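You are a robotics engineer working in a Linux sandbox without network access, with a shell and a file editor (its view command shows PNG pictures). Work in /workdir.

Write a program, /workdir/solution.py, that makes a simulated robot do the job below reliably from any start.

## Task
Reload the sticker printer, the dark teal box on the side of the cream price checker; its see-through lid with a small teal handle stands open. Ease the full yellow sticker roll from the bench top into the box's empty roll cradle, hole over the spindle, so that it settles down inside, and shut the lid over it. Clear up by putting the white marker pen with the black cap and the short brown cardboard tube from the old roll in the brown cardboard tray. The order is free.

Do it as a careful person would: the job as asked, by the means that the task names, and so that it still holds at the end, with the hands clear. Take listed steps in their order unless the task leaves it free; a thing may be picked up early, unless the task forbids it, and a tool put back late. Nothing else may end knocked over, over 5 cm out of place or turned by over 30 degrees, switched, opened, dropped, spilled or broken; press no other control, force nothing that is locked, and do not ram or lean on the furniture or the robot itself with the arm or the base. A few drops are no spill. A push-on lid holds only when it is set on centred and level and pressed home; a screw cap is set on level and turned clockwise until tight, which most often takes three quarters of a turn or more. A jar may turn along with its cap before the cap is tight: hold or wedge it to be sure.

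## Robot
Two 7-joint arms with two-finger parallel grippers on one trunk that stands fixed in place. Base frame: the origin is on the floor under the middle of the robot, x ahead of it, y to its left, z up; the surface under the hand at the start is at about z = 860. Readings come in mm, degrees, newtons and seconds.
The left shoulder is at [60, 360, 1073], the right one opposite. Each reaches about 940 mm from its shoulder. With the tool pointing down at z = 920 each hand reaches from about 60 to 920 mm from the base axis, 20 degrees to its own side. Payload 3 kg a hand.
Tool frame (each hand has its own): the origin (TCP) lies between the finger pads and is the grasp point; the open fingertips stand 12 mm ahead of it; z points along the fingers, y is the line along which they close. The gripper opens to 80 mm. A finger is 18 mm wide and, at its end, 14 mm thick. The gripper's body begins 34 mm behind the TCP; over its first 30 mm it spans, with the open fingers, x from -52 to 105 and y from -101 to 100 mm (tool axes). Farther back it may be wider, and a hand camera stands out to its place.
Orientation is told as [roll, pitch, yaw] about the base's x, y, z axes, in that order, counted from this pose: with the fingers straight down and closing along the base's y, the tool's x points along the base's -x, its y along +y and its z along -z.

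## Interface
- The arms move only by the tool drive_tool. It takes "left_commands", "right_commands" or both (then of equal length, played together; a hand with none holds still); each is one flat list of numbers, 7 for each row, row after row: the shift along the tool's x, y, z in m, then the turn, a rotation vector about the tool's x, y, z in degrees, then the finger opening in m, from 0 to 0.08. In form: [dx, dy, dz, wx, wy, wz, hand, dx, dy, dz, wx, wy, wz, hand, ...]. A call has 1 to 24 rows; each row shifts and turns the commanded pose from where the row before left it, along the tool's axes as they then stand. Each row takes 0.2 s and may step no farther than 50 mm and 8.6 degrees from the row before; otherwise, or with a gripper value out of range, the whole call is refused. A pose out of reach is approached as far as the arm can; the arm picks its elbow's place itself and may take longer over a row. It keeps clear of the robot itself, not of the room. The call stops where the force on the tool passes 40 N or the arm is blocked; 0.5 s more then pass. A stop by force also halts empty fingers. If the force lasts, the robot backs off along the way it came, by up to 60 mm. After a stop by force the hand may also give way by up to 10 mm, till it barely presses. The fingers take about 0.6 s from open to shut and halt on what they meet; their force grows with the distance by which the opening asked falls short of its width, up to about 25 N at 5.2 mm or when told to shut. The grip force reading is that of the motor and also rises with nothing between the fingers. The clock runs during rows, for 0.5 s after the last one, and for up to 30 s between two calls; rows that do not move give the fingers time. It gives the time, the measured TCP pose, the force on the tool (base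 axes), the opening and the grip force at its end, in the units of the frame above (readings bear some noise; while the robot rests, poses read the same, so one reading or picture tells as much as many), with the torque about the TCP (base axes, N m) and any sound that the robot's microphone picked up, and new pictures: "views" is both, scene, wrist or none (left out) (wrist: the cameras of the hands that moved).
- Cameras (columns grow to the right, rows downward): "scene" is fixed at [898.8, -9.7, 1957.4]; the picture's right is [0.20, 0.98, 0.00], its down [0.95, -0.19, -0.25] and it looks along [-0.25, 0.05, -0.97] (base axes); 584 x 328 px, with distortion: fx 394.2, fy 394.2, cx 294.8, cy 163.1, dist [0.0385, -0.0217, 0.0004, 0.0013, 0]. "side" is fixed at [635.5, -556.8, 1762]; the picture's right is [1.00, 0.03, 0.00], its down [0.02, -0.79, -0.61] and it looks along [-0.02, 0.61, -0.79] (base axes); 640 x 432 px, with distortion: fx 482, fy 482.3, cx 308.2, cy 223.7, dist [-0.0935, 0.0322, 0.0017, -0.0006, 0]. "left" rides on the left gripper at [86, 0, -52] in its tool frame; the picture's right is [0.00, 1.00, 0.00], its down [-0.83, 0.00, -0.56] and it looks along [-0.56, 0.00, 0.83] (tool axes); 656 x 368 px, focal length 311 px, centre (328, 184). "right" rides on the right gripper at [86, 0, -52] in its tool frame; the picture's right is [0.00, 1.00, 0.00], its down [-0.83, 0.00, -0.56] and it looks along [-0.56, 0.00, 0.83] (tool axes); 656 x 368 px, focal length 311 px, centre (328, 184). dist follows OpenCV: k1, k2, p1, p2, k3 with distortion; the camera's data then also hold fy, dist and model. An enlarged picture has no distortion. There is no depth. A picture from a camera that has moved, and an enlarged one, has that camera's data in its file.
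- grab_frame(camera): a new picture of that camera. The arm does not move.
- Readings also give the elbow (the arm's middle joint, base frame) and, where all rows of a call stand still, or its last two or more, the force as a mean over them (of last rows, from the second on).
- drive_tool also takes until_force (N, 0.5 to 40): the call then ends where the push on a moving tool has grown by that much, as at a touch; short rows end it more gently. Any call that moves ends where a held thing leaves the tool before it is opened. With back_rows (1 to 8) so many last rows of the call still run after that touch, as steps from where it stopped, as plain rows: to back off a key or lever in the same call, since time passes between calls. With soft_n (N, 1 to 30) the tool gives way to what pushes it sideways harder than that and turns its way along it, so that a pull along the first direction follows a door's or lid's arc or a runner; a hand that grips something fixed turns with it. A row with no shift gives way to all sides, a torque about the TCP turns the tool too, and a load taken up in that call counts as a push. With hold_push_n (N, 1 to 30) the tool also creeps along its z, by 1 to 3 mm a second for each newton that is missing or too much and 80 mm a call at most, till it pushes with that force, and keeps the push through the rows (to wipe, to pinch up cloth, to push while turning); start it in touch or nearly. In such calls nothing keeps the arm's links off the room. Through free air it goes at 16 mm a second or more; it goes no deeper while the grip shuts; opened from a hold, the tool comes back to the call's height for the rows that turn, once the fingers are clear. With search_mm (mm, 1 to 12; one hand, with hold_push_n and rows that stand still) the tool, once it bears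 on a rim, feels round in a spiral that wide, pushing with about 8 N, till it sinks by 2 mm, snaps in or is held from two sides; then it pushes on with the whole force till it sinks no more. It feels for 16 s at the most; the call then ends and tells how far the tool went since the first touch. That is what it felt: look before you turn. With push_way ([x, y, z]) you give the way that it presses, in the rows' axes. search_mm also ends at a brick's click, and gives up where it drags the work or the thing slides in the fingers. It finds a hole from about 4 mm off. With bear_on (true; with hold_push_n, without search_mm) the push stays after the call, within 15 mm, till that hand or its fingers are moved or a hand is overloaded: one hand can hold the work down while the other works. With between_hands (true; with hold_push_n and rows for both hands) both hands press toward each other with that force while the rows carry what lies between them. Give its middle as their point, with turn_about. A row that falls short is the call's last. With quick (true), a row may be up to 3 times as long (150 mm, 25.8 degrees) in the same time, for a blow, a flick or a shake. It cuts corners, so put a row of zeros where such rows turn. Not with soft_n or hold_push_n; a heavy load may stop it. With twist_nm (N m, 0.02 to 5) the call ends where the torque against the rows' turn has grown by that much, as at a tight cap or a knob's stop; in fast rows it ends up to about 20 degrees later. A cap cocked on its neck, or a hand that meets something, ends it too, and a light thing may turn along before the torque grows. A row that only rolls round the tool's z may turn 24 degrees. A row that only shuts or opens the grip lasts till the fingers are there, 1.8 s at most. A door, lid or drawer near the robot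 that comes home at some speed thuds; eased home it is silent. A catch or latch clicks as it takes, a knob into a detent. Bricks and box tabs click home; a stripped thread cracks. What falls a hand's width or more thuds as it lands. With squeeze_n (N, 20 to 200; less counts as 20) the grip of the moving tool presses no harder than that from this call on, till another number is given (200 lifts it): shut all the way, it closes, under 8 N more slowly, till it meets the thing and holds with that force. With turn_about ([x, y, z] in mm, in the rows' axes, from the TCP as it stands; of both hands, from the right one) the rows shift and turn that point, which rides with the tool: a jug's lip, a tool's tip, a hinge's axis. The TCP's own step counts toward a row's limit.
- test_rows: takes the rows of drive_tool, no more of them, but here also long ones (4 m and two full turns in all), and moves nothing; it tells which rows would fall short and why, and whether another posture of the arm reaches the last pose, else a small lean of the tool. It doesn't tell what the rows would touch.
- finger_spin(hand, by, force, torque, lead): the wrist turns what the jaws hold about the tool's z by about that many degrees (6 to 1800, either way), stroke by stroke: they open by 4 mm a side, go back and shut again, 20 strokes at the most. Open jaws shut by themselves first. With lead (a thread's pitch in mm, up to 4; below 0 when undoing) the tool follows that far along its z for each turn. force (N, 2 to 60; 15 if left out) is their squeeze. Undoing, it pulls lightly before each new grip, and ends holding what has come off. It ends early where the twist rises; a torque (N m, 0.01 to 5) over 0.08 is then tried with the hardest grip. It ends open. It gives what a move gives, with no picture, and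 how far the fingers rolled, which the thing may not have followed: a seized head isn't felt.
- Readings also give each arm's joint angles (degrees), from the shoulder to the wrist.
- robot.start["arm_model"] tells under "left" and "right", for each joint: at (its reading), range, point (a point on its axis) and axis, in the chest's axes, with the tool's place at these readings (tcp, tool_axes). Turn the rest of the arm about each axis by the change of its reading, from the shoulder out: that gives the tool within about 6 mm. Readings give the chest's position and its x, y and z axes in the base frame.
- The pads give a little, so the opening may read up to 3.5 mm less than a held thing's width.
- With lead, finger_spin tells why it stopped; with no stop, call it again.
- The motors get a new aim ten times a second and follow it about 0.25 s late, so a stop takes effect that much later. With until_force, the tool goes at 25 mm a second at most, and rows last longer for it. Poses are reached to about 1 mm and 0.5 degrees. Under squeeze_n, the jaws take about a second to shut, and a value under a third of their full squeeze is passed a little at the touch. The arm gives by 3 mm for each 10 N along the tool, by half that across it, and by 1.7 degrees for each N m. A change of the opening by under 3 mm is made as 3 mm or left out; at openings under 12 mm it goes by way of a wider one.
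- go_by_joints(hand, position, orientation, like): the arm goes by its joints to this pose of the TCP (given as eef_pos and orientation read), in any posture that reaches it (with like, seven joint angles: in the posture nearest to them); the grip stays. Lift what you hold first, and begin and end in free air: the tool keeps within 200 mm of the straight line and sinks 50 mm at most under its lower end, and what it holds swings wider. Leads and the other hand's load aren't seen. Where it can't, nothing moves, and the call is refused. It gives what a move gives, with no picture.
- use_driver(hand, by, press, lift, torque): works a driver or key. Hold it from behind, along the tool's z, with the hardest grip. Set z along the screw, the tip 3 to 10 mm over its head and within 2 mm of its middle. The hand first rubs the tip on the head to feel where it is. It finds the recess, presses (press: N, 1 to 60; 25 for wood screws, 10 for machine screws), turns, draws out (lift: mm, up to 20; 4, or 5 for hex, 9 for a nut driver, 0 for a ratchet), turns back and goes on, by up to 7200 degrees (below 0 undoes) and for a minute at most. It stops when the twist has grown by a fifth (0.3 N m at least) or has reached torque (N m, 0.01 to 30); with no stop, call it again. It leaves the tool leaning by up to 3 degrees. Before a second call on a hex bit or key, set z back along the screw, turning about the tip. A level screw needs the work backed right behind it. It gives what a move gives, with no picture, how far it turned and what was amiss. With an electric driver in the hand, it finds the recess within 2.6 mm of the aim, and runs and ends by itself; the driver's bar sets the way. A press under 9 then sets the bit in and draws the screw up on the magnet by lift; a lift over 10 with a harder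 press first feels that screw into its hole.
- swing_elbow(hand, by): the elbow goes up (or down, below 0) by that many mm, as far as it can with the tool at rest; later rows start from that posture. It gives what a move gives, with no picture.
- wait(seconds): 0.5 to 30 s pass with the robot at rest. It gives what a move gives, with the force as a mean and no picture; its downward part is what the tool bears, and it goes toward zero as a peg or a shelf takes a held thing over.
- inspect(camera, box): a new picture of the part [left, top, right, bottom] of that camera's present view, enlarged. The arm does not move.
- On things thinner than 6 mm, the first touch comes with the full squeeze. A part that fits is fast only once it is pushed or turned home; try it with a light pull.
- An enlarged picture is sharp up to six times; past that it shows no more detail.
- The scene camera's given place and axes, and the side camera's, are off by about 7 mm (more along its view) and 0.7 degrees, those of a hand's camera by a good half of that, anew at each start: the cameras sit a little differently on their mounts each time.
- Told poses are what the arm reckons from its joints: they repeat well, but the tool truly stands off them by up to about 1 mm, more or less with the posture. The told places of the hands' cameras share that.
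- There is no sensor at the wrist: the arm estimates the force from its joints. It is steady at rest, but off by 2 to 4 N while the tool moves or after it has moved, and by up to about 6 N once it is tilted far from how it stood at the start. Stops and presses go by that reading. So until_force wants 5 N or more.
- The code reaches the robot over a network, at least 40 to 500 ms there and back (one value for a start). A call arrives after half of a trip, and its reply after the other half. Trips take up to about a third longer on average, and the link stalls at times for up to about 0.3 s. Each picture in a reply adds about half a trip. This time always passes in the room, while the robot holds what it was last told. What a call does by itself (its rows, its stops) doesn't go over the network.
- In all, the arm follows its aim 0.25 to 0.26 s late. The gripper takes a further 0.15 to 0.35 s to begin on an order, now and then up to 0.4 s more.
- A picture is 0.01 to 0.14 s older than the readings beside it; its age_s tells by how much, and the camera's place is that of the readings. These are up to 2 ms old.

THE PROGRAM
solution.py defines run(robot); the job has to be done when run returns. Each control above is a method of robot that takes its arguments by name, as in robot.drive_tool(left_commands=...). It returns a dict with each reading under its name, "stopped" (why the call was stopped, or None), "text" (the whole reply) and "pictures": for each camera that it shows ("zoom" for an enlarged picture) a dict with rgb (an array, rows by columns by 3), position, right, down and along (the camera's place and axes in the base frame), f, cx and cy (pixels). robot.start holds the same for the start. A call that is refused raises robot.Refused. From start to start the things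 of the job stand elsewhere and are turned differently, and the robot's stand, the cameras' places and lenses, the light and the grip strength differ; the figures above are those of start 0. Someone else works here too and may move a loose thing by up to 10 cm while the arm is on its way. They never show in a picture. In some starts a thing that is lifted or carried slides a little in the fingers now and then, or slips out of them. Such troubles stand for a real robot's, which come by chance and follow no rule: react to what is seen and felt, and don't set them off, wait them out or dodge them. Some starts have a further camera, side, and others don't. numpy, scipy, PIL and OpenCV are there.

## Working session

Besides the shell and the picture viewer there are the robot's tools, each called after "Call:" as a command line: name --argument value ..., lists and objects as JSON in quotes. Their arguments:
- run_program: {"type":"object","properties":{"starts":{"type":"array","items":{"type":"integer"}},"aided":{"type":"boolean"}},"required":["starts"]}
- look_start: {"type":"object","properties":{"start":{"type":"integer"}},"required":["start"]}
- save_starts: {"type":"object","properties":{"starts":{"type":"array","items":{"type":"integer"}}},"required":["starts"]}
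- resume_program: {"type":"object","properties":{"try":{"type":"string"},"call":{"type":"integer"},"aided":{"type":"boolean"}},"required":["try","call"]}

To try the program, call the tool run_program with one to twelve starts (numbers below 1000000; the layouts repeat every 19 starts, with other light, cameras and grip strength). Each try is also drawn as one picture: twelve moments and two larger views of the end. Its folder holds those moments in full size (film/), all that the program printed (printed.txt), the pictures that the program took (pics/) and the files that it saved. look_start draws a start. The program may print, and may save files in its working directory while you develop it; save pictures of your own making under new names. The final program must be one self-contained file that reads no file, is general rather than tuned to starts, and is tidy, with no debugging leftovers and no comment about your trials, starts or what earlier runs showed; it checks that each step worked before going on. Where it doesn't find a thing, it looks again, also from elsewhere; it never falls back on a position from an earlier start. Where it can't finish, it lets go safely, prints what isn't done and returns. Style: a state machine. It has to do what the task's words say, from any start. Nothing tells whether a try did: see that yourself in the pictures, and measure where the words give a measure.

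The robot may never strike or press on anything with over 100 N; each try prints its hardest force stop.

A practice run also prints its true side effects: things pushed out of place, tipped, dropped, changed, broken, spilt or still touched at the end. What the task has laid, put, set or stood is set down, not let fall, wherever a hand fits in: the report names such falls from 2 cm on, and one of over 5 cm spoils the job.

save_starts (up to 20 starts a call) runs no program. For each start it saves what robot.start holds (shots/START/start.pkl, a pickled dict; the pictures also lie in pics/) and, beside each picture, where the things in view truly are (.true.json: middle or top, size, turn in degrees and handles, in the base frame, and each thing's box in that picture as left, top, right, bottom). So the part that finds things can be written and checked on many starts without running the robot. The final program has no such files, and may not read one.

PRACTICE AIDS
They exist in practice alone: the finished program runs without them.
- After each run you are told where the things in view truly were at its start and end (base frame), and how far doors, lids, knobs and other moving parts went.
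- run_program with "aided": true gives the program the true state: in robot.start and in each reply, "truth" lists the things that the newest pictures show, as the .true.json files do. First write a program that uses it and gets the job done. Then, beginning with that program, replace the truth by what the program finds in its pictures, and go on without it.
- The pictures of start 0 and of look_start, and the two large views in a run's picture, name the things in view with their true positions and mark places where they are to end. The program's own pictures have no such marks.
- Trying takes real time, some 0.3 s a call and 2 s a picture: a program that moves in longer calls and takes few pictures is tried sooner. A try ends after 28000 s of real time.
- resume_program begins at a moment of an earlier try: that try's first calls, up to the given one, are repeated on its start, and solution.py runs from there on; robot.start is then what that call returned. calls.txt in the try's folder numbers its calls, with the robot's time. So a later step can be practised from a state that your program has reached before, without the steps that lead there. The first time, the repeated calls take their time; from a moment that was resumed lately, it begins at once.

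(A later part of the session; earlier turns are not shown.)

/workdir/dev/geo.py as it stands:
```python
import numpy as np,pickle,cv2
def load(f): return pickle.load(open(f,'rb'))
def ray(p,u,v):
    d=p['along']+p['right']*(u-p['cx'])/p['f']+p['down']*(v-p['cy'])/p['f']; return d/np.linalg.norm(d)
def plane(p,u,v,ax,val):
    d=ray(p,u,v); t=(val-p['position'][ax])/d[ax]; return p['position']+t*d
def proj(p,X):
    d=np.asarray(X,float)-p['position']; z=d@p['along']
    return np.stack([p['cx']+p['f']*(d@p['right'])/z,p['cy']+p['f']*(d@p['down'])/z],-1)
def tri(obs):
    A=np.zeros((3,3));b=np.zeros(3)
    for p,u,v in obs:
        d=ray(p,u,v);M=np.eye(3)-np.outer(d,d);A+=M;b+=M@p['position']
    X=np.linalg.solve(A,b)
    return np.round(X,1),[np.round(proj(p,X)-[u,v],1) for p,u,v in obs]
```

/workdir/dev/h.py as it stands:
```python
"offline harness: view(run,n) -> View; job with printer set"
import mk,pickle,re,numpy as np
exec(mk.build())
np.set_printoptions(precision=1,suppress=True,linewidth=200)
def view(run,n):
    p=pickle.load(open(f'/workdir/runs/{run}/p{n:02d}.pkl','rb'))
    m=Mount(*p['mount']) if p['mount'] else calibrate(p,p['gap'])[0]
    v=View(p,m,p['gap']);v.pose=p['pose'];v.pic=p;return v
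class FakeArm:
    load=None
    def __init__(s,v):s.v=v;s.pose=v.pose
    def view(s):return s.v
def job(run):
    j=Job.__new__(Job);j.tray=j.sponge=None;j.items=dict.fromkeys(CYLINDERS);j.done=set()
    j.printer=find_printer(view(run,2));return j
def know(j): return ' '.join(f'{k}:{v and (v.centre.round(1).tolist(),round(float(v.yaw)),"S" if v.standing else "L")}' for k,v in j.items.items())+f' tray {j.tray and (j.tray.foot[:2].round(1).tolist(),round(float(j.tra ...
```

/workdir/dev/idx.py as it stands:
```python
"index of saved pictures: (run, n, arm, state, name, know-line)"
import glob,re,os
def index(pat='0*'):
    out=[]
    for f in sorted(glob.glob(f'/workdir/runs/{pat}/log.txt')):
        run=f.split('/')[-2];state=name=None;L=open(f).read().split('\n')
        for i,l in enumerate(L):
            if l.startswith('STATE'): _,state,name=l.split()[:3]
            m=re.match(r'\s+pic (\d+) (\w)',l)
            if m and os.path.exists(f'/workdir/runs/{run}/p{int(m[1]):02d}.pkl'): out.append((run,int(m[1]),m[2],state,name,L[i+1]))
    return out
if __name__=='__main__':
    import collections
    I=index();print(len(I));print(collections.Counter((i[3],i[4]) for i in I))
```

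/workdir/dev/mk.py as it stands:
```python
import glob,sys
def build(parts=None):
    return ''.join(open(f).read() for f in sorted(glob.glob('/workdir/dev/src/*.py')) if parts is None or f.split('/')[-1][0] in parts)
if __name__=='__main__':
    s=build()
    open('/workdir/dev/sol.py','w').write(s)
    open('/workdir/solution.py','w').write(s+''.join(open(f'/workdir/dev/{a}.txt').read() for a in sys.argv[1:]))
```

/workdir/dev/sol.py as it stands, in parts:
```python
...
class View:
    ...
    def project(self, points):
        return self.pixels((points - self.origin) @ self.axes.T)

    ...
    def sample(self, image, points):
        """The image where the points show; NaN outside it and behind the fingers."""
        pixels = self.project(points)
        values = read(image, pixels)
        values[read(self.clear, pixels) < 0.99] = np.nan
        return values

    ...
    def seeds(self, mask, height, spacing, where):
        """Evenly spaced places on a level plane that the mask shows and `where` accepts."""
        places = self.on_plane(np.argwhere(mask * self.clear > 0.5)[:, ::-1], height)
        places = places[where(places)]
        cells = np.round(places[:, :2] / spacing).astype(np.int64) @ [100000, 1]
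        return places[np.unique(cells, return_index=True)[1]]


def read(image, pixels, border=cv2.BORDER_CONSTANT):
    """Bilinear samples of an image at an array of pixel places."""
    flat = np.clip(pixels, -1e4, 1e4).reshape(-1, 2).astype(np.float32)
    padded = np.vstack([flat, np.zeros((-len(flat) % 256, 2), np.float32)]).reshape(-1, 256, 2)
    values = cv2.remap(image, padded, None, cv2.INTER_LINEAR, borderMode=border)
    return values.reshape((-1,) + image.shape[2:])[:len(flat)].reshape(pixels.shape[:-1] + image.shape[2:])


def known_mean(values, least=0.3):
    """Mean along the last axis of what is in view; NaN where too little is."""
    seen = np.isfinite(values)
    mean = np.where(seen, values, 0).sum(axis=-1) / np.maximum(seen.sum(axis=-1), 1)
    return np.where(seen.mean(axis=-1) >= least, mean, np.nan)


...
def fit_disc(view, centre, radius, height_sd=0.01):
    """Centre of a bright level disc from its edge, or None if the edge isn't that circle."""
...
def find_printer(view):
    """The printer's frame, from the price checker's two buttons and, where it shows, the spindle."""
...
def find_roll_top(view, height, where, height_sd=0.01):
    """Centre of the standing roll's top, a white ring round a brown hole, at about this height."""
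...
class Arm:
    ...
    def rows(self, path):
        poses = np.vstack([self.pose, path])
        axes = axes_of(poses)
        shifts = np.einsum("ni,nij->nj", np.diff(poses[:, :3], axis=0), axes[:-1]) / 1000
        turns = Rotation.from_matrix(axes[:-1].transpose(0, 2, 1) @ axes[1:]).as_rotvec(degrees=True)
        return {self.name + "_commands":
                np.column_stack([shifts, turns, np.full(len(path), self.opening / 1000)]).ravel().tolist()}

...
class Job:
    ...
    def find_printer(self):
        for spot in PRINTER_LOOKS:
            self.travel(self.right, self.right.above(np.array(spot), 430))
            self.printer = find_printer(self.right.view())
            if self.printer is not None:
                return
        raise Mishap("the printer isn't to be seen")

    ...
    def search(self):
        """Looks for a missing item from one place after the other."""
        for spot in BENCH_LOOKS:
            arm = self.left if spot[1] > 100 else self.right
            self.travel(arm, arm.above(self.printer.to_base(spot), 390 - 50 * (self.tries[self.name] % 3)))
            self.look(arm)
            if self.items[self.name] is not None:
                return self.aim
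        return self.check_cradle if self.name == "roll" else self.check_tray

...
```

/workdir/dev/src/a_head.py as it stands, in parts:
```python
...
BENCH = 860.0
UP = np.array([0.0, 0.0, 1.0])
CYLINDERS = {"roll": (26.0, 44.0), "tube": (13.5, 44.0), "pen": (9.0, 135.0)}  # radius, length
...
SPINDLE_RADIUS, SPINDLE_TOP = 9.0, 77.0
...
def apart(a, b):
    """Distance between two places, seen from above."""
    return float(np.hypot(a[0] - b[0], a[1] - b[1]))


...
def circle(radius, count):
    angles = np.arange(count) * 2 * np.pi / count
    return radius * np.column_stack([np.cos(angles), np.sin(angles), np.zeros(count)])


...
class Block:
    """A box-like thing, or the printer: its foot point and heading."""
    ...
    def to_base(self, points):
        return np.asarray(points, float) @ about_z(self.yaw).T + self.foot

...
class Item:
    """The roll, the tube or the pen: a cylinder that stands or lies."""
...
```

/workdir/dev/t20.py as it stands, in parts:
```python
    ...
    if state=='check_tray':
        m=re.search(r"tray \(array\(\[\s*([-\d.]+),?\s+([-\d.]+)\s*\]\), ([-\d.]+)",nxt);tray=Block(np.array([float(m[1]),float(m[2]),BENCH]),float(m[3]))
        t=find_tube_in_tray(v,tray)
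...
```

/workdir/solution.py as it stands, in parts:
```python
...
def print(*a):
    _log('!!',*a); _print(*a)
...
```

View /tmp/m.png

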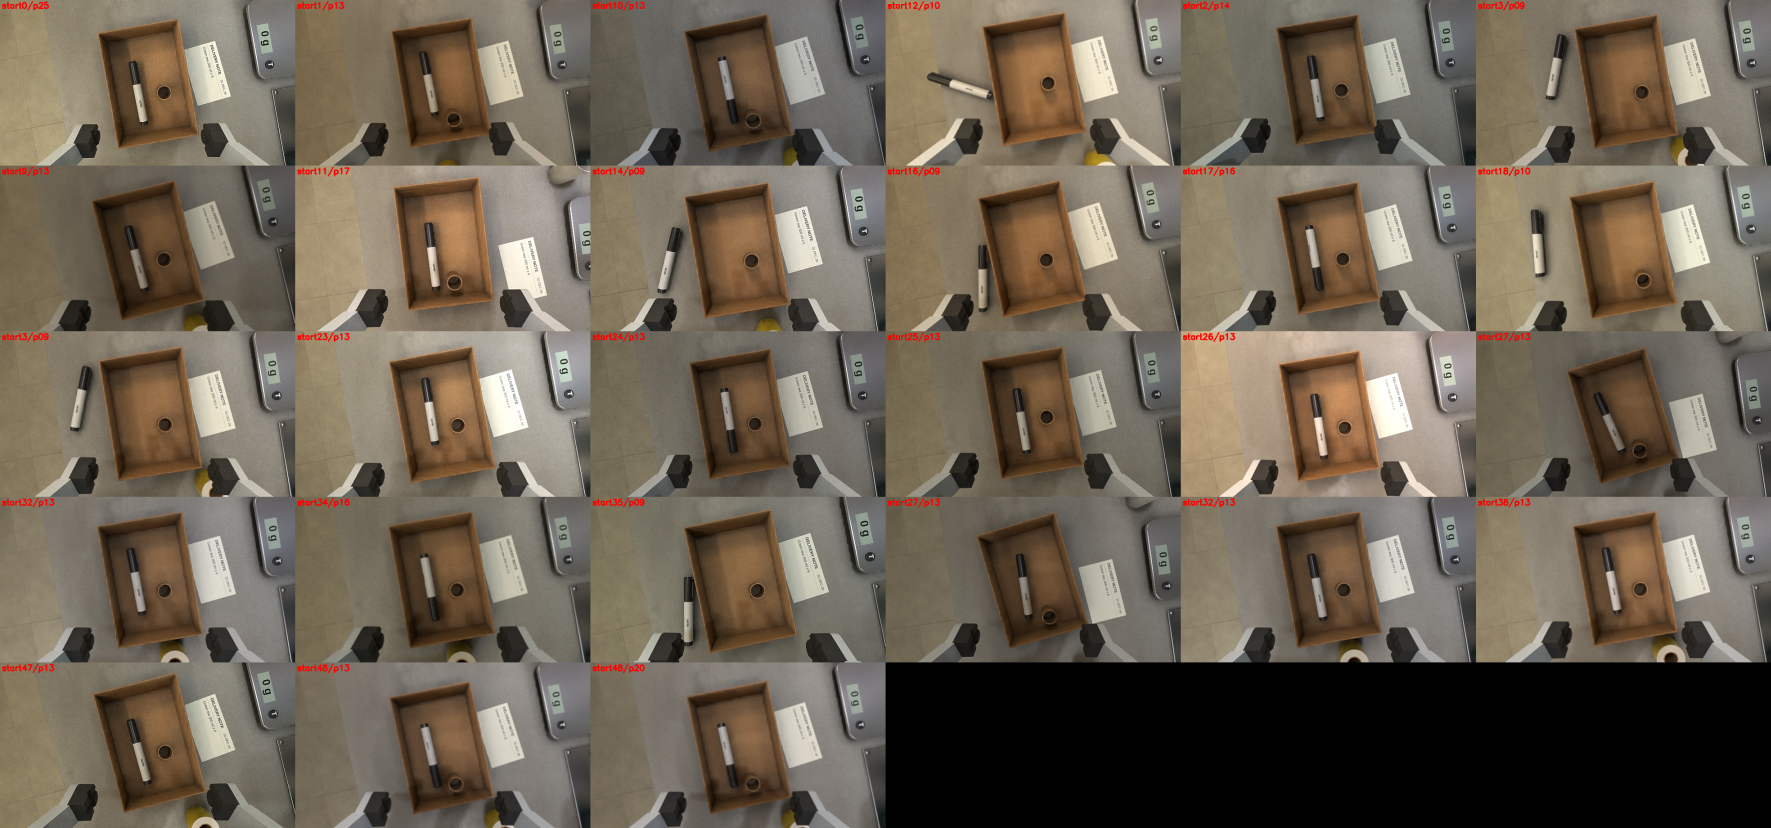

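```bash
cd /workdir/dev; grep -m2 -A1 "pic 13" ../runs/014_start48/log.txt | cut -c1-300; cat >> h.py <<'EOF'
def parse(nxt):
    "items and tray from a know line"
    t=re.sub(r'np.float64|array|[()\[\],]',' ',nxt);it={}
    for k in CYLINDERS:
        m=re.search(rf"'{k}':\s+([-\d.]+)\s+([-\d.]+)\s+([-\d.]+)\s+([-\d.]+)\s+(\w+)",t)
        it[k]=m and Item(k,np.array([float(m[i]) for i in(1,2,3)]),float(m[4]),m[5]=='True')
    m=re.search(r"tray\s+([-\d.]+)\s+([-\d.]+)\s+([-\d.]+)",t)
    return it,m and Block(np.array([float(m[1]),float(m[2]),BENCH]),float(m[3]))
EOF
python3 - <<'EOF'
s=open('/workdir/dev/t20.py').read()
i=s.index('        m=re.search');j=s.index('\n',i)
s=s[:i]+'        tray=parse(nxt)[1]\n        if not tray: continue'+s[j:]
open('/workdir/dev/t20.py','w').write(s)
EOF
python3 t20.py
```

```text
  pic 13 l [ 910.1  108.4 1068.6  -11.7   -0.4   33.9]
  know {'roll': ([766.1, 16.5, 882.0], 0, True), 'tube': ([877.5, 87.7, 885.0], 180, np.True_), 'pen': ([935.3, 125.9, 872.0], 181, False)} tray (array([948.8, 100. ]), 0.0) sp [657.1 -39.2]
```

View /tmp/m.png

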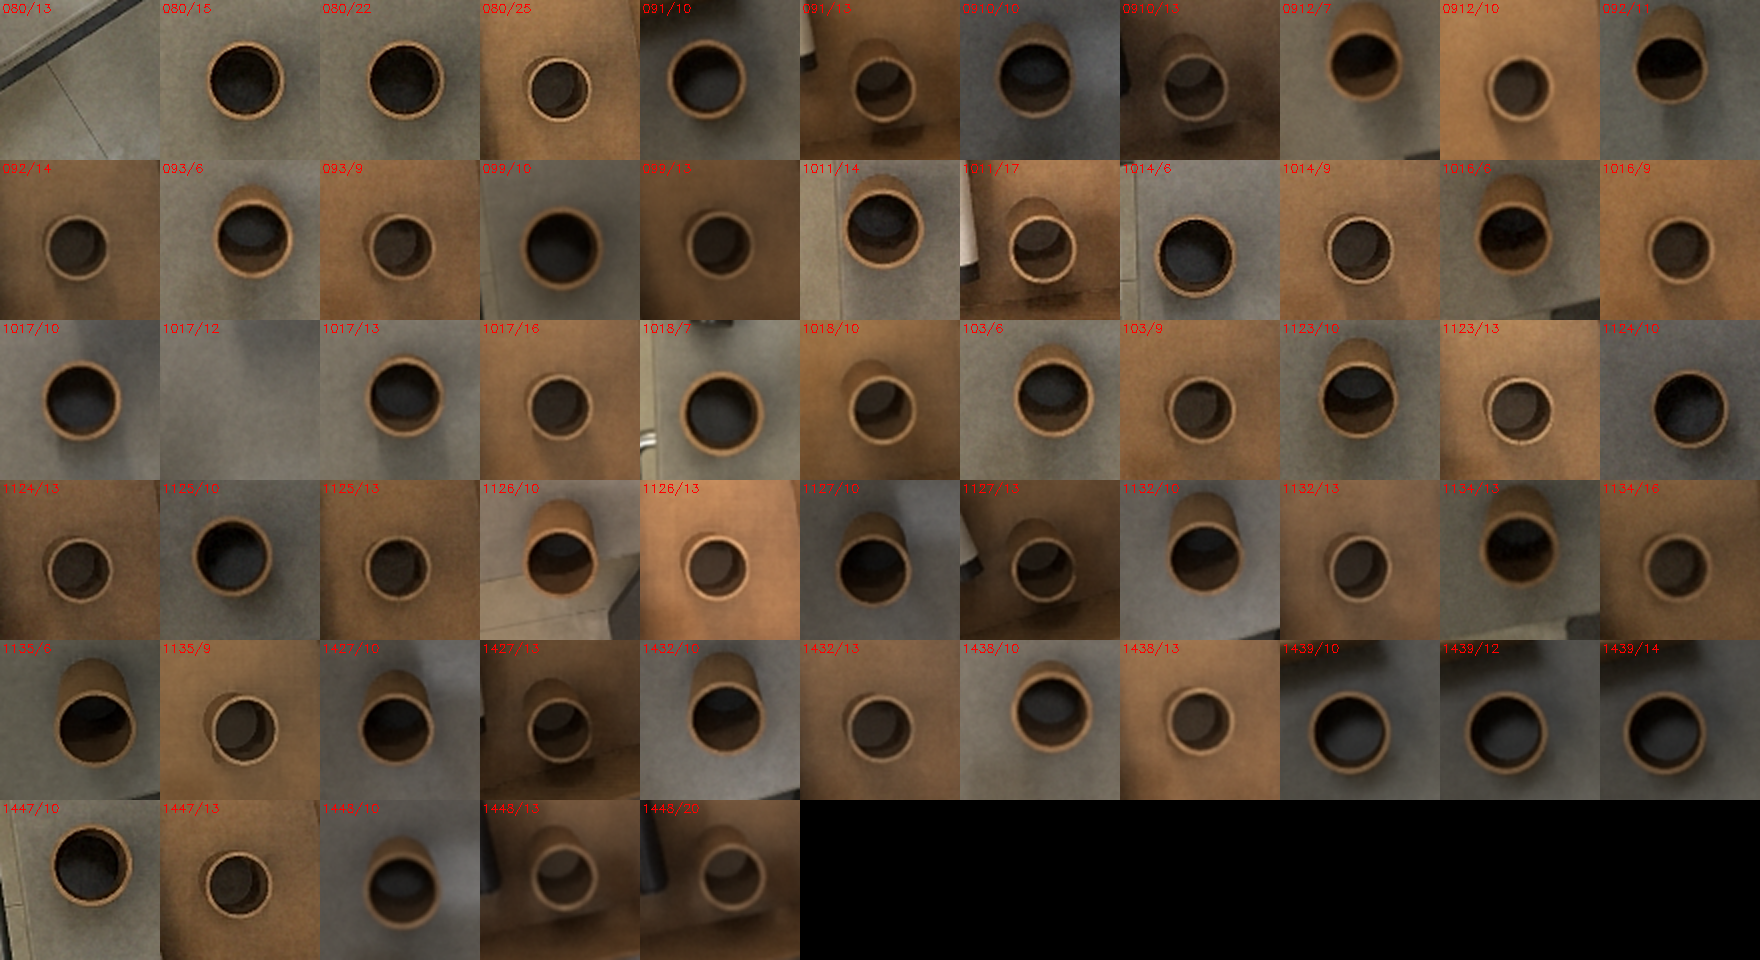

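```bash
cd /workdir/dev; cat > t21.py <<'EOF'
from h import *
from idx import *
import time,sys
def rim_stats(view,places):
    glow=np.log(view.rgb[...,0])
    rim=np.fmax(*(view.sample(glow,places+circle(r,16)) for r in(12.2,13.2)))
    inward=np.sort(np.nan_to_num(rim-view.sample(glow,places+circle(9.5,16)),nan=-9),axis=1)
    outward=known_mean(rim-view.sample(glow,places+circle(16.5,16)))
    tint=known_mean(view.sample(view.red,places+circle(12.7,16)))
    return inward,outward,tint
I=index();rows=[]
pr={}
for run,n,arm,state,name,nxt in I:
    if run[:3] in('008','012','013') or state in('prepare',) : continue
    if run in('014_start39',) and n>20: continue
    if run=='014_start48' and n>35: continue
    if run not in pr: pr[run]=job(run)
    j=pr[run];v=view(run,n)
    if 'know' not in nxt: continue
    it,tray=parse(nxt);j.tray=tray
    for floor,where in((BENCH,j.outside_tray),(BENCH+3,j.in_tray)):
        if floor>BENCH and (tray is None or state!='check_tray'): continue
        t0=time.time()
        mask=cv2.dilate(v.brown,np.ones((45,45),np.uint8))*(v.light<-0.15)
        places=v.seeds(mask,floor+44,1.2,where)[:,None]
        if not len(places):continue
        inward,outward,tint=rim_stats(v,places)
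        sc=np.where((tint>0.1)&(outward>-0.1),inward[:,1],-9)
        b=sc.argmax();p=places[b,0]
        tb=it['tube'];d=apart(p,tb.centre) if tb else -1
        far=np.linalg.norm(places[:,0]-p,axis=1)>8
        b2=np.where(far,sc,-9).argmax()
        rows.append((run,n,state,name,floor,round(float(sc[b]),2),round(float(inward[b].mean()),2),round(float(outward[b]),2),round(float(tint[b]),2),round(d,1),round(float(sc[b2]),2),len(places),round(time.time()-t0,2),round(v.origin[2]-BENCH),p[:2].round()))
pickle.dump(rows,open('/tmp/rows.pkl','wb'))
EOF
time python3 t21.py; python3 - <<'EOF'
import pickle,numpy as np
R=pickle.load(open('/tmp/rows.pkl','rb'))
pos=[r for r in R if 0<=r[9]<6];neg=[r for r in R if not 0<=r[9]<6]
print(len(pos),len(neg),max(r[12] for r in R))
for r in sorted(pos,key=lambda r:r[5])[:16]:print(*r)
print('min outward',sorted(r[7] for r in pos)[:8],'tint',sorted(r[8] for r in pos)[:8],'dist',sorted(r[9] for r in pos)[-12:])
print('second',sorted(r[10] for r in R)[-8:])
for r in sorted(neg,key=lambda r:-r[5])[:40]:print(*r)
EOF
```

```text
Traceback (most recent call last):
  File "/workdir/dev/t21.py", line 25, in <module>
    places=v.seeds(mask,floor+44,1.2,where)[:,None]
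           ~~~~~~~^^^^^^^^^^^^^^^^^^^^^^^^^
  File "<string>", line 292, in seeds
  File "<string>", line 1027, in outside_tray
  File "<string>", line 1020, in on_bench
AttributeError: 'NoneType' object has no attribute 'to_local'

real	0m3.463s
user	0m2.930s
sys	0m0.284s
Traceback (most recent call last):
  File "<stdin>", line 2, in <module>
FileNotFoundError: [Errno 2] No such file or directory: '/tmp/rows.pkl'
```

```bash
cd /workdir/dev; python3 - <<'EOF'
s=open('h.py').read()
s=s.replace("j.printer=find_printer(view(run,2));return j","j.printer=None\n    for n in(2,3,4,5):\n        j.printer=j.printer or find_printer(view(run,n))\n    return j")
open('h.py','w').write(s)
EOF
cat > t21b.py <<'EOF'
import pickle,numpy as np
R=pickle.load(open('/tmp/rows.pkl','rb'))
pos=[r for r in R if 0<=r[9]<6];neg=[r for r in R if not 0<=r[9]<6]
print(len(pos),len(neg),max(r[12] for r in R))
for r in sorted(pos,key=lambda r:r[5])[:16]:print(*r)
print('min outward',sorted(r[7] for r in pos)[:8],'tint',sorted(r[8] for r in pos)[:8],'dist',sorted(r[9] for r in pos)[-12:])
print('second',sorted(r[10] for r in R)[-8:])
for r in sorted(neg,key=lambda r:-r[5])[:40]:print(*r)
EOF
time python3 t21.py; python3 t21b.py
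```

```text
129 284 0.25
011_start32 13 check_tray tube 863.0 0.4 0.76 0.1 0.23 1.7 0.08 21151 0.14 298 [878. 127.]
010_start17 4 survey None 860.0 0.45 0.82 0.11 0.24 1.3 0.05 10470 0.06 395 [737. 224.]
009_start12 6 survey None 860.0 0.48 0.74 0.07 0.19 2.1 0.09 12399 0.09 392 [562. 202.]
009_start2 12 approach tube 860.0 0.5 1.23 0.21 0.22 0.7 0.02 3604 0.03 172 [592. 223.]
009_start12 7 aim tube 860.0 0.51 1.22 0.22 0.22 0.5 0.02 4679 0.04 254 [562. 199.]
009_start2 11 aim tube 860.0 0.54 1.39 0.18 0.24 1.1 0.01 5203 0.03 257 [594. 222.]
010_start16 5 survey None 860.0 0.55 0.95 0.09 0.19 0.6 0.09 21482 0.25 391 [549. 174.]
010_start17 11 approach tube 860.0 0.56 1.25 0.22 0.25 1.4 0.03 2404 0.02 171 [739. 224.]
009_start1 11 approach tube 860.0 0.57 1.06 0.34 0.23 0.8 0.21 4099 0.06 175 [810.  95.]
014_start27 13 check_tray tube 863.0 0.57 0.91 0.43 0.24 2.0 0.13 19638 0.13 310 [875. 146.]
009_start10 13 check_tray tube 863.0 0.58 0.81 0.35 0.24 0.8 0.09 21446 0.22 299 [878.  88.]
009_start12 8 approach tube 860.0 0.58 1.36 0.23 0.23 0.4 0.01 2646 0.02 173 [561. 200.]
009_start2 6 survey None 860.0 0.58 1.03 0.15 0.18 0.6 0.09 17392 0.13 396 [594. 222.]
014_start48 5 survey None 860.0 0.58 0.73 -0.03 0.17 0.5 0.1 12750 0.09 396 [651. 220.]
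014_start48 13 check_tray tube 863.0 0.58 0.73 0.39 0.23 0.3 0.08 21174 0.13 307 [877.  88.]
011_start23 5 survey None 860.0 0.6 1.05 0.16 0.2 1.1 0.1 9549 0.05 388 [630. 253.]
min outward [-0.06, -0.03, -0.01, 0.01, 0.01, 0.02, 0.02, 0.03] tint [0.15, 0.16, 0.16, 0.16, 0.16, 0.16, 0.16, 0.17] dist [2.0, 2.1, 2.1, 2.2, 2.8, 3.0, 3.0, 3.1, 3.2, 3.3, 3.4, 4.3]
second [0.12, 0.12, 0.12, 0.12, 0.13, 0.13, 0.14, 0.21]
014_start39 14 aim tube 860.0 0.8 1.48 0.32 0.19 -1 0.08 7034 0.09 249 [811.  95.]
014_start39 18 aim tube 860.0 0.79 1.44 0.33 0.19 -1 0.07 5724 0.04 249 [810.  96.]
014_start39 10 aim tube 860.0 0.77 1.45 0.36 0.18 -1 0.07 5944 0.04 250 [811.  96.]
010_start16 16 aim pen 860.0 0.76 1.28 0.12 0.22 52.0 0.07 13354 0.1 251 [880. 131.]
014_start39 16 aim tube 860.0 0.72 1.42 0.28 0.2 -1 0.1 6118 0.04 249 [811.  95.]
014_start39 20 aim tube 860.0 0.72 1.29 0.27 0.2 -1 0.09 5979 0.04 251 [811.  95.]
014_start39 12 aim tube 860.0 0.71 1.42 0.29 0.2 -1 0.07 6744 0.08 249 [811.  95.]
010_start16 20 check_tray pen 863.0 0.62 0.87 0.35 0.23 58.9 0.09 14641 0.09 302 [879. 138.]
014_start48 20 check_tray tube 863.0 0.51 0.68 0.36 0.23 -1 0.1 21322 0.15 306 [876.  88.]
014_start48 34 check_tray tube 863.0 0.51 0.66 0.34 0.24 -1 0.1 20612 0.16 306 [877.  89.]
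011_start34 12 check_tray pen 863.0 0.14 0.26 -0.08 0.23 296.0 0.11 18139 0.12 298 [837. 172.]
014_start32 14 aim roll 860.0 0.14 0.2 -0.08 0.14 98.0 0.12 5193 0.03 258 [782. 133.]
011_start25 9 check_tray pen 863.0 0.13 0.32 -0.03 0.12 208.2 0.12 17179 0.19 305 [916. 169.]
011_start32 14 aim roll 860.0 0.13 0.2 -0.06 0.13 100.2 0.11 4257 0.03 258 [781. 113.]
011_start32 15 approach roll 860.0 0.13 0.22 -0.02 0.13 97.2 0.09 2827 0.02 197 [784. 113.]
011_start24 9 check_tray pen 863.0 0.12 0.35 -0.06 0.15 200.3 0.11 19745 0.11 310 [868. 169.]
011_start27 9 check_tray pen 863.0 0.12 0.3 -0.1 0.26 458.9 0.09 16785 0.11 311 [1032.  246.]
014_start32 15 approach roll 860.0 0.12 0.19 -0.02 0.13 96.4 0.1 2783 0.02 197 [784. 119.]
014_start38 14 aim roll 860.0 0.12 0.23 -0.04 0.11 99.9 0.11 6582 0.04 254 [784.  88.]
014_start48 14 search tube 860.0 0.12 0.15 -0.1 0.12 -1 0.09 7361 0.04 297 [826. 149.]
009_start10 9 check_tray pen 863.0 0.11 0.5 -0.07 0.16 280.0 0.09 18953 0.12 299 [913. 119.]
009_start3 14 aim pen 860.0 0.11 0.21 -0.01 0.12 144.4 0.07 3708 0.03 251 [974. 231.]
014_start27 9 check_tray pen 863.0 0.11 0.3 -0.08 0.25 459.4 0.08 19316 0.12 310 [1032.  247.]
014_start47 9 check_tray pen 863.0 0.11 0.22 -0.1 0.25 121.7 0.09 14988 0.14 301 [809. 118.]
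014_start48 25 search roll 860.0 0.11 0.15 -0.09 0.11 -1 0.07 5569 0.03 295 [825. 150.]
014_start48 35 search tube 860.0 0.11 0.13 -0.07 0.13 -1 0.11 7551 0.05 347 [826. 149.]
009_start1 15 approach roll 860.0 0.1 0.15 -0.08 0.12 61.1 0.08 3124 0.04 187 [829. 107.]
009_start10 17 search roll 860.0 0.1 0.18 -0.09 0.14 81.6 0.09 10188 0.1 288 [828. 148.]
009_start12 18 aim pen 860.0 0.1 0.18 0.02 0.15 130.8 0.1 4357 0.04 253 [970. 229.]
009_start2 10 check_tray pen 863.0 0.1 0.23 -0.09 0.26 393.4 0.09 18651 0.12 306 [988. 215.]
009_start9 9 check_tray pen 863.0 0.1 0.29 -0.08 0.25 274.4 0.09 17640 0.11 299 [999. 117.]
010_start11 13 check_tray pen 863.0 0.1 0.21 -0.1 0.29 235.5 0.08 18725 0.11 298 [887. 247.]
010_start14 11 approach roll 860.0 0.1 0.18 -0.1 0.13 105.3 0.07 4108 0.03 182 [781.  99.]
011_start23 9 check_tray pen 863.0 0.1 0.22 -0.03 0.21 405.6 0.08 16292 0.11 298 [997.  84.]
011_start34 17 aim roll 860.0 0.1 0.17 -0.07 0.12 97.7 0.1 4472 0.06 257 [784. 143.]
014_start39 9 check_tray pen 863.0 0.1 0.21 -0.08 0.29 137.1 0.1 17555 0.11 300 [878. 215.]
010_start14 14 aim pen 860.0 0.09 0.22 0.05 0.13 139.4 0.07 5424 0.04 249 [975. 232.]
010_start18 16 approach roll 860.0 0.09 0.13 -0.08 0.12 71.6 0.08 3686 0.07 197 [774. 107.]
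011_start23 6 aim pen 860.0 0.09 0.18 -0.05 0.15 303.6 0.03 2539 0.02 248 [931. 229.]
011_start26 6 aim pen 860.0 0.09 0.14 -0.04 0.11 271.8 0.05 4267 0.03 258 [786. 216.]
real	0m28.072s
user	0m24.775s
sys	0m2.450s
```

```bash
cd /workdir/dev; cat > t22.py <<'EOF'
from h import *
from idx import *
I=index();pr={};crops=[]
for run,n,arm,state,name,nxt in I:
    if state not in('check_cradle',) or run[:3] in('008','012','013'): continue
    if run not in pr: pr[run]=job(run)
    j=pr[run];v=view(run,n);spindle=j.printer.to_base(SPINDLE_TOP*UP)
    height=BENCH+89;where=lambda p: np.linalg.norm((p - spindle)[..., :2], axis=-1) < 25
    places=v.seeds(np.ones_like(v.light),height,2.5,where)[:,None]
    blue=v.light+v.blue
    ring=v.sample(blue,places+circle(20,16))
    inward=np.sort(np.nan_to_num(ring-v.sample(blue,places+circle(9,16)),nan=9.0),axis=1)[:,1]
    outward=known_mean(np.minimum(ring-v.sample(blue,places+circle(31,16)),0.4))
    tint=known_mean(np.abs(v.sample(v.blue,places+circle(20,16))))
    core=known_mean(v.sample(v.brown,places+circle(12,16)))
    b=np.nan_to_num(np.minimum(inward,.8)+outward+core).argmax()
    top=find_roll_top(v,height,where,20)
    print(run,n,'in %.2f out %.2f tint %.2f core %.2f ring %.2f'%(inward[b],outward[b],tint[b],core[b],np.nanmean(v.sample(v.light,places[b]+circle(20,16)))),top if top is None else top-spindle,fit_disc(v,places[b,0],26,20) is not None)
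    px=v.project(spindle).round().astype(int)
    im=np.pad(v.pic['rgb'],((150,150),(150,150),(0,0)))[px[1]+150-100:px[1]+150+100,px[0]+150-100:px[0]+150+100][...,::-1].copy()
    cv2.putText(im,run[1:3]+run[9:]+'/'+str(n),(2,12),0,.4,(0,0,255),1);crops.append(im)
while len(crops)%9:crops.append(crops[0]*0)
cv2.imwrite('/tmp/m.png',np.vstack([np.hstack(crops[i:i+9]) for i in range(0,len(crops),9)]))
EOF
python3 t22.py
```

```text
009_start1 17 in 0.67 out 0.40 tint 0.04 core 0.67 ring 0.30 [ 2.1 -1.4 15.6] True
009_start10 21 in 0.50 out 0.40 tint 0.03 core 0.73 ring 0.24 [-0.3 -0.9 16.3] True
009_start12 17 in 1.03 out 0.40 tint 0.07 core 0.58 ring 0.17 [-2.4  1.4 16.3] True
009_start2 21 in 0.93 out 0.40 tint 0.06 core 0.53 ring 0.28 [ 0.8 -3.  16.8] True
009_start3 13 in 0.78 out 0.40 tint 0.04 core 0.88 ring 0.25 [-2.6 -1.8 15.2] True
009_start9 17 in 0.71 out 0.40 tint 0.05 core 0.68 ring 0.20 [-1.6 -0.5 15.7] True
010_start11 21 in 0.59 out 0.40 tint 0.04 core 0.69 ring 0.18 [-0.2 -1.9 15.6] True
010_start14 13 in 0.73 out 0.40 tint 0.05 core 0.57 ring 0.14 [-0.7  0.6 15.9] True
010_start16 13 in 0.87 out 0.40 tint 0.07 core 0.66 ring 0.21 [-0.3 -0.1 14.9] True
010_start17 20 in 0.94 out 0.40 tint 0.04 core 0.80 ring 0.16 [-1.7 -1.9 15.1] True
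010_start18 18 in 0.80 out 0.40 tint 0.05 core 0.55 ring 0.17 [-0.9  0.3 14. ] True
010_start3 17 in 0.85 out 0.40 tint 0.04 core 0.64 ring 0.14 [-0.9 -1.3 15.1] True
011_start23 17 in 0.96 out 0.40 tint 0.03 core 0.69 ring 0.26 [-0.5 -0.6 16.9] True
011_start24 17 in 0.69 out 0.40 tint 0.04 core 0.78 ring 0.12 [-0.3 -1.9 16.3] True
011_start25 17 in 0.76 out 0.40 tint 0.05 core 0.63 ring 0.33 [-1.9  1.7 14.8] True
011_start26 17 in 0.74 out 0.40 tint 0.04 core 0.66 ring 0.22 [-0.7  0.7 15.2] True
011_start27 17 in 1.11 out 0.40 tint 0.02 core 0.83 ring 0.30 [-0.4  0.7 17.3] True
011_start32 17 in 0.83 out 0.40 tint 0.03 core 0.52 ring 0.34 [ 0.2  0.8 13.8] True
011_start34 20 in 1.02 out 0.40 tint 0.03 core 0.74 ring 0.30 [-0.7  0.1 16.5] True
011_start35 13 in 0.74 out 0.40 tint 0.05 core 0.74 ring 0.20 [-0.8  0.7 15.5] True
014_start27 17 in 0.91 out 0.40 tint 0.02 core 0.62 ring 0.19 [ 0.4  1.9 17. ] True
014_start32 17 in 0.78 out 0.40 tint 0.02 core 0.75 ring 0.22 [-0.2  1.1 14.1] True
014_start38 20 in 0.78 out 0.40 tint 0.04 core 0.61 ring 0.21 [-0.5 -0.9 16.5] True
014_start47 17 in 1.13 out 0.40 tint 0.06 core 0.75 ring 0.29 [-0.2 -0.2 15.2] True
014_start48 24 in 0.59 out 0.40 tint 0.02 core 0.65 ring 0.32 None True
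```

View /tmp/m.png

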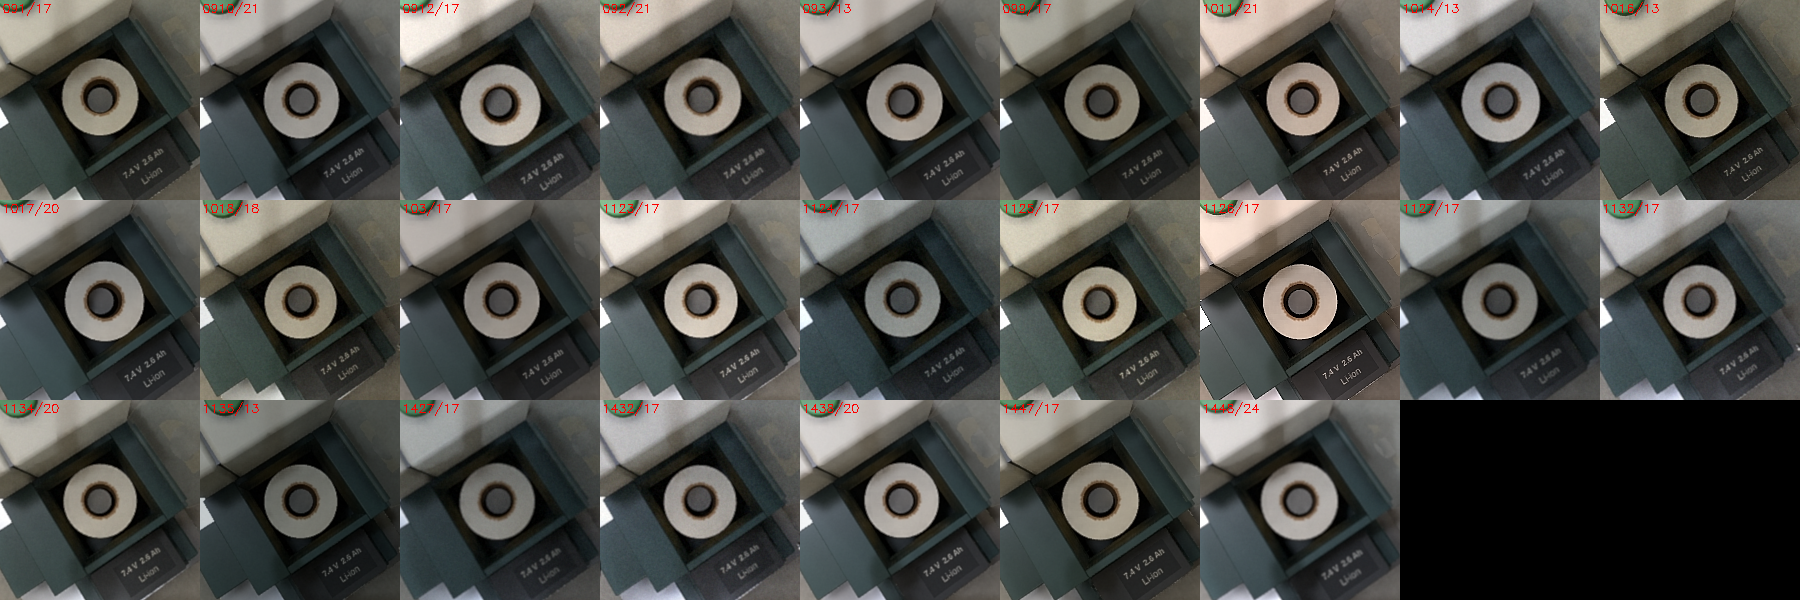

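```bash
cd /workdir/dev; python3 - <<'EOF'
from h import *
from idx import *
for run,n,arm,state,name,nxt in index():
    if state=='seat_roll' and 'rolltop' in nxt and 'None' not in nxt:
        v=view(run,n);top=np.array(re.findall(r'[-\d.]+',nxt),float);print(run[1:3]+run[9:],(top-v.pose[:3]).round(1),end=' | ')
EOF
echo; cat t7.py | head -60; cat ed.py
```

```text
080 [ 1.1 -1.7 -0.2] | 091 [-0.1  1.  -0.6] | 0910 [ 0.2 -0.4  0.4] | 0912 [ 0.6 -0.9 -0.1] | 092 [-0.8 -1.3 -0.3] | 093 [ 0.1 -2.  -0.3] | 099 [ 0.  -1.5 -0.6] | 1011 [ 0.  -1.4  0.1] | 1014 [-0.3  0.3 -0.4] | 1016 [-1.1  0.6 -0.8] | 1017 [-0.9  0.1 -0.6] | 1018 [ 0.3  0.6 -5.4] | 103 [ 0.  -1.4  0.2] | 1123 [ 0.3 -2.2 -0.5] | 1124 [-0.3  0.4  0.8] | 1125 [-0.2  1.   0.1] | 1126 [-0.6  1.7  0.6] | 1127 [-0.3  0.3 -1.7] | 1132 [ 0.7 -1.5 -2.3] | 1134 [0.3 0.9 0.9] | 1135 [ 1.3 -0.4  0.2] | 1427 [-1.1 -1.4 -1.7] | 1432 [ 1.  -2.2 -2.9] | 1438 [-1.2  0.7 -0.2] | 1447 [-0.4  1.2  0.4] | 1448 [ 0.6 -0.7  0.6] | 
import mk,sys,time,pickle
exec(mk.build('abc'))
from geo import load
np.set_printoptions(linewidth=200,suppress=True)
def f(x): return 'None' if x is None else str(np.round(x,1))
E={k:[] for k in('roll','tube','pen','tray','penc')}
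for s in (1,2,9,10,12,18):
  p=load(f'../runs/006_start{s}/L2.pkl');m=calibrate(p,p['gap'])
  m=m[0];v=View(p,m,80);tray0=find_block(v,v.brown,v.clear,box_of(TRAY),lambda P:True)
  for hand,cal,names in(('right','Rr1','R0 R1 Rr1 Rr2'),('left','L2','L0 L1 L2 Lpen1 Lpen2 Ltube1 Ltube2')):
    p=load(f'../runs/006_start{s}/{cal}.pkl');m=calibrate(p,p['gap'])[0]
    for n in names.split():
        p=load(f'../runs/006_start{s}/{n}.pkl');T=p['truth'];v=View(p,m,80)
        C=lambda k:np.array(T[k].get('centre',T[k].get('top')),float)
        Sp=C('sticker roll bay')
        where=lambda P:(P[...,0]>Sp[0]-162)&(P[...,0]<Sp[0]+420)&(P[...,1]>Sp[1]+100)&(P[...,1]<Sp[1]+600)
        tk='cardboard delivery tray'
        tr=find_block(v,v.brown,v.clear,box_of(TRAY),lambda P:True) or tray0
        if tray_was_moved(v,v.clear,tray0): print(s,n,'tray lost')
        E['tray'].append([*(tr.foot-C(tk))[:2],wrap(2*(tr.yaw-T[tk]['yaw']))/2])
        hid=[tr.to_base(box_of(TRAY))]
        for name,k,fn in(('roll','sticker roll',find_roll),('tube','empty roll core',find_tube),('pen','marker pen',find_pen)):
            kn=v.without(hid)
            true=Item(name,C(k),T[k]['yaw'],name!='pen');sight=v.shows(true.surface(5),kn)
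            r=fn(v,kn,where)
            if r is None:
                if sight>0.8: print(s,n,name,'missed',round(sight,2))
                continue
            e=[*(r.centre-C(k))[:2],wrap(2*(r.yaw-T[k]['yaw']))/2 if name=='pen' else 0]
            if np.hypot(*e[:2])>(6 if n[1]=='0' else 3.5) or abs(e[2])>2.5 or r.standing!=true.standing: print(s,n,name,f(e),r.standing,'sight true',round(sight,2),'found',round(v.shows(r.surface(5),kn),2))
            elif n[1]!='0': E[name].append(e)
            if name=='pen':E['penc'].append(pen_contrasts(v,r.centre[None],np.array([r.yaw]))[0])
            if name=='roll':hid.append(r.surface())
for k,e in E.items(): print(k,len(e),np.nanpercentile(e,[0,10,50,90,100],axis=0).T.round(1).tolist())
def sub(f,*pairs):
    p=f'/workdir/dev/src/{f}' if not f.startswith('/') else f;s=open(p).read()
    for a,b in zip(pairs[::2],pairs[1::2]):
        assert s.count(a)==1,(s.count(a),a)
        s=s.replace(a,b)
    open(p,'w').write(s)
```

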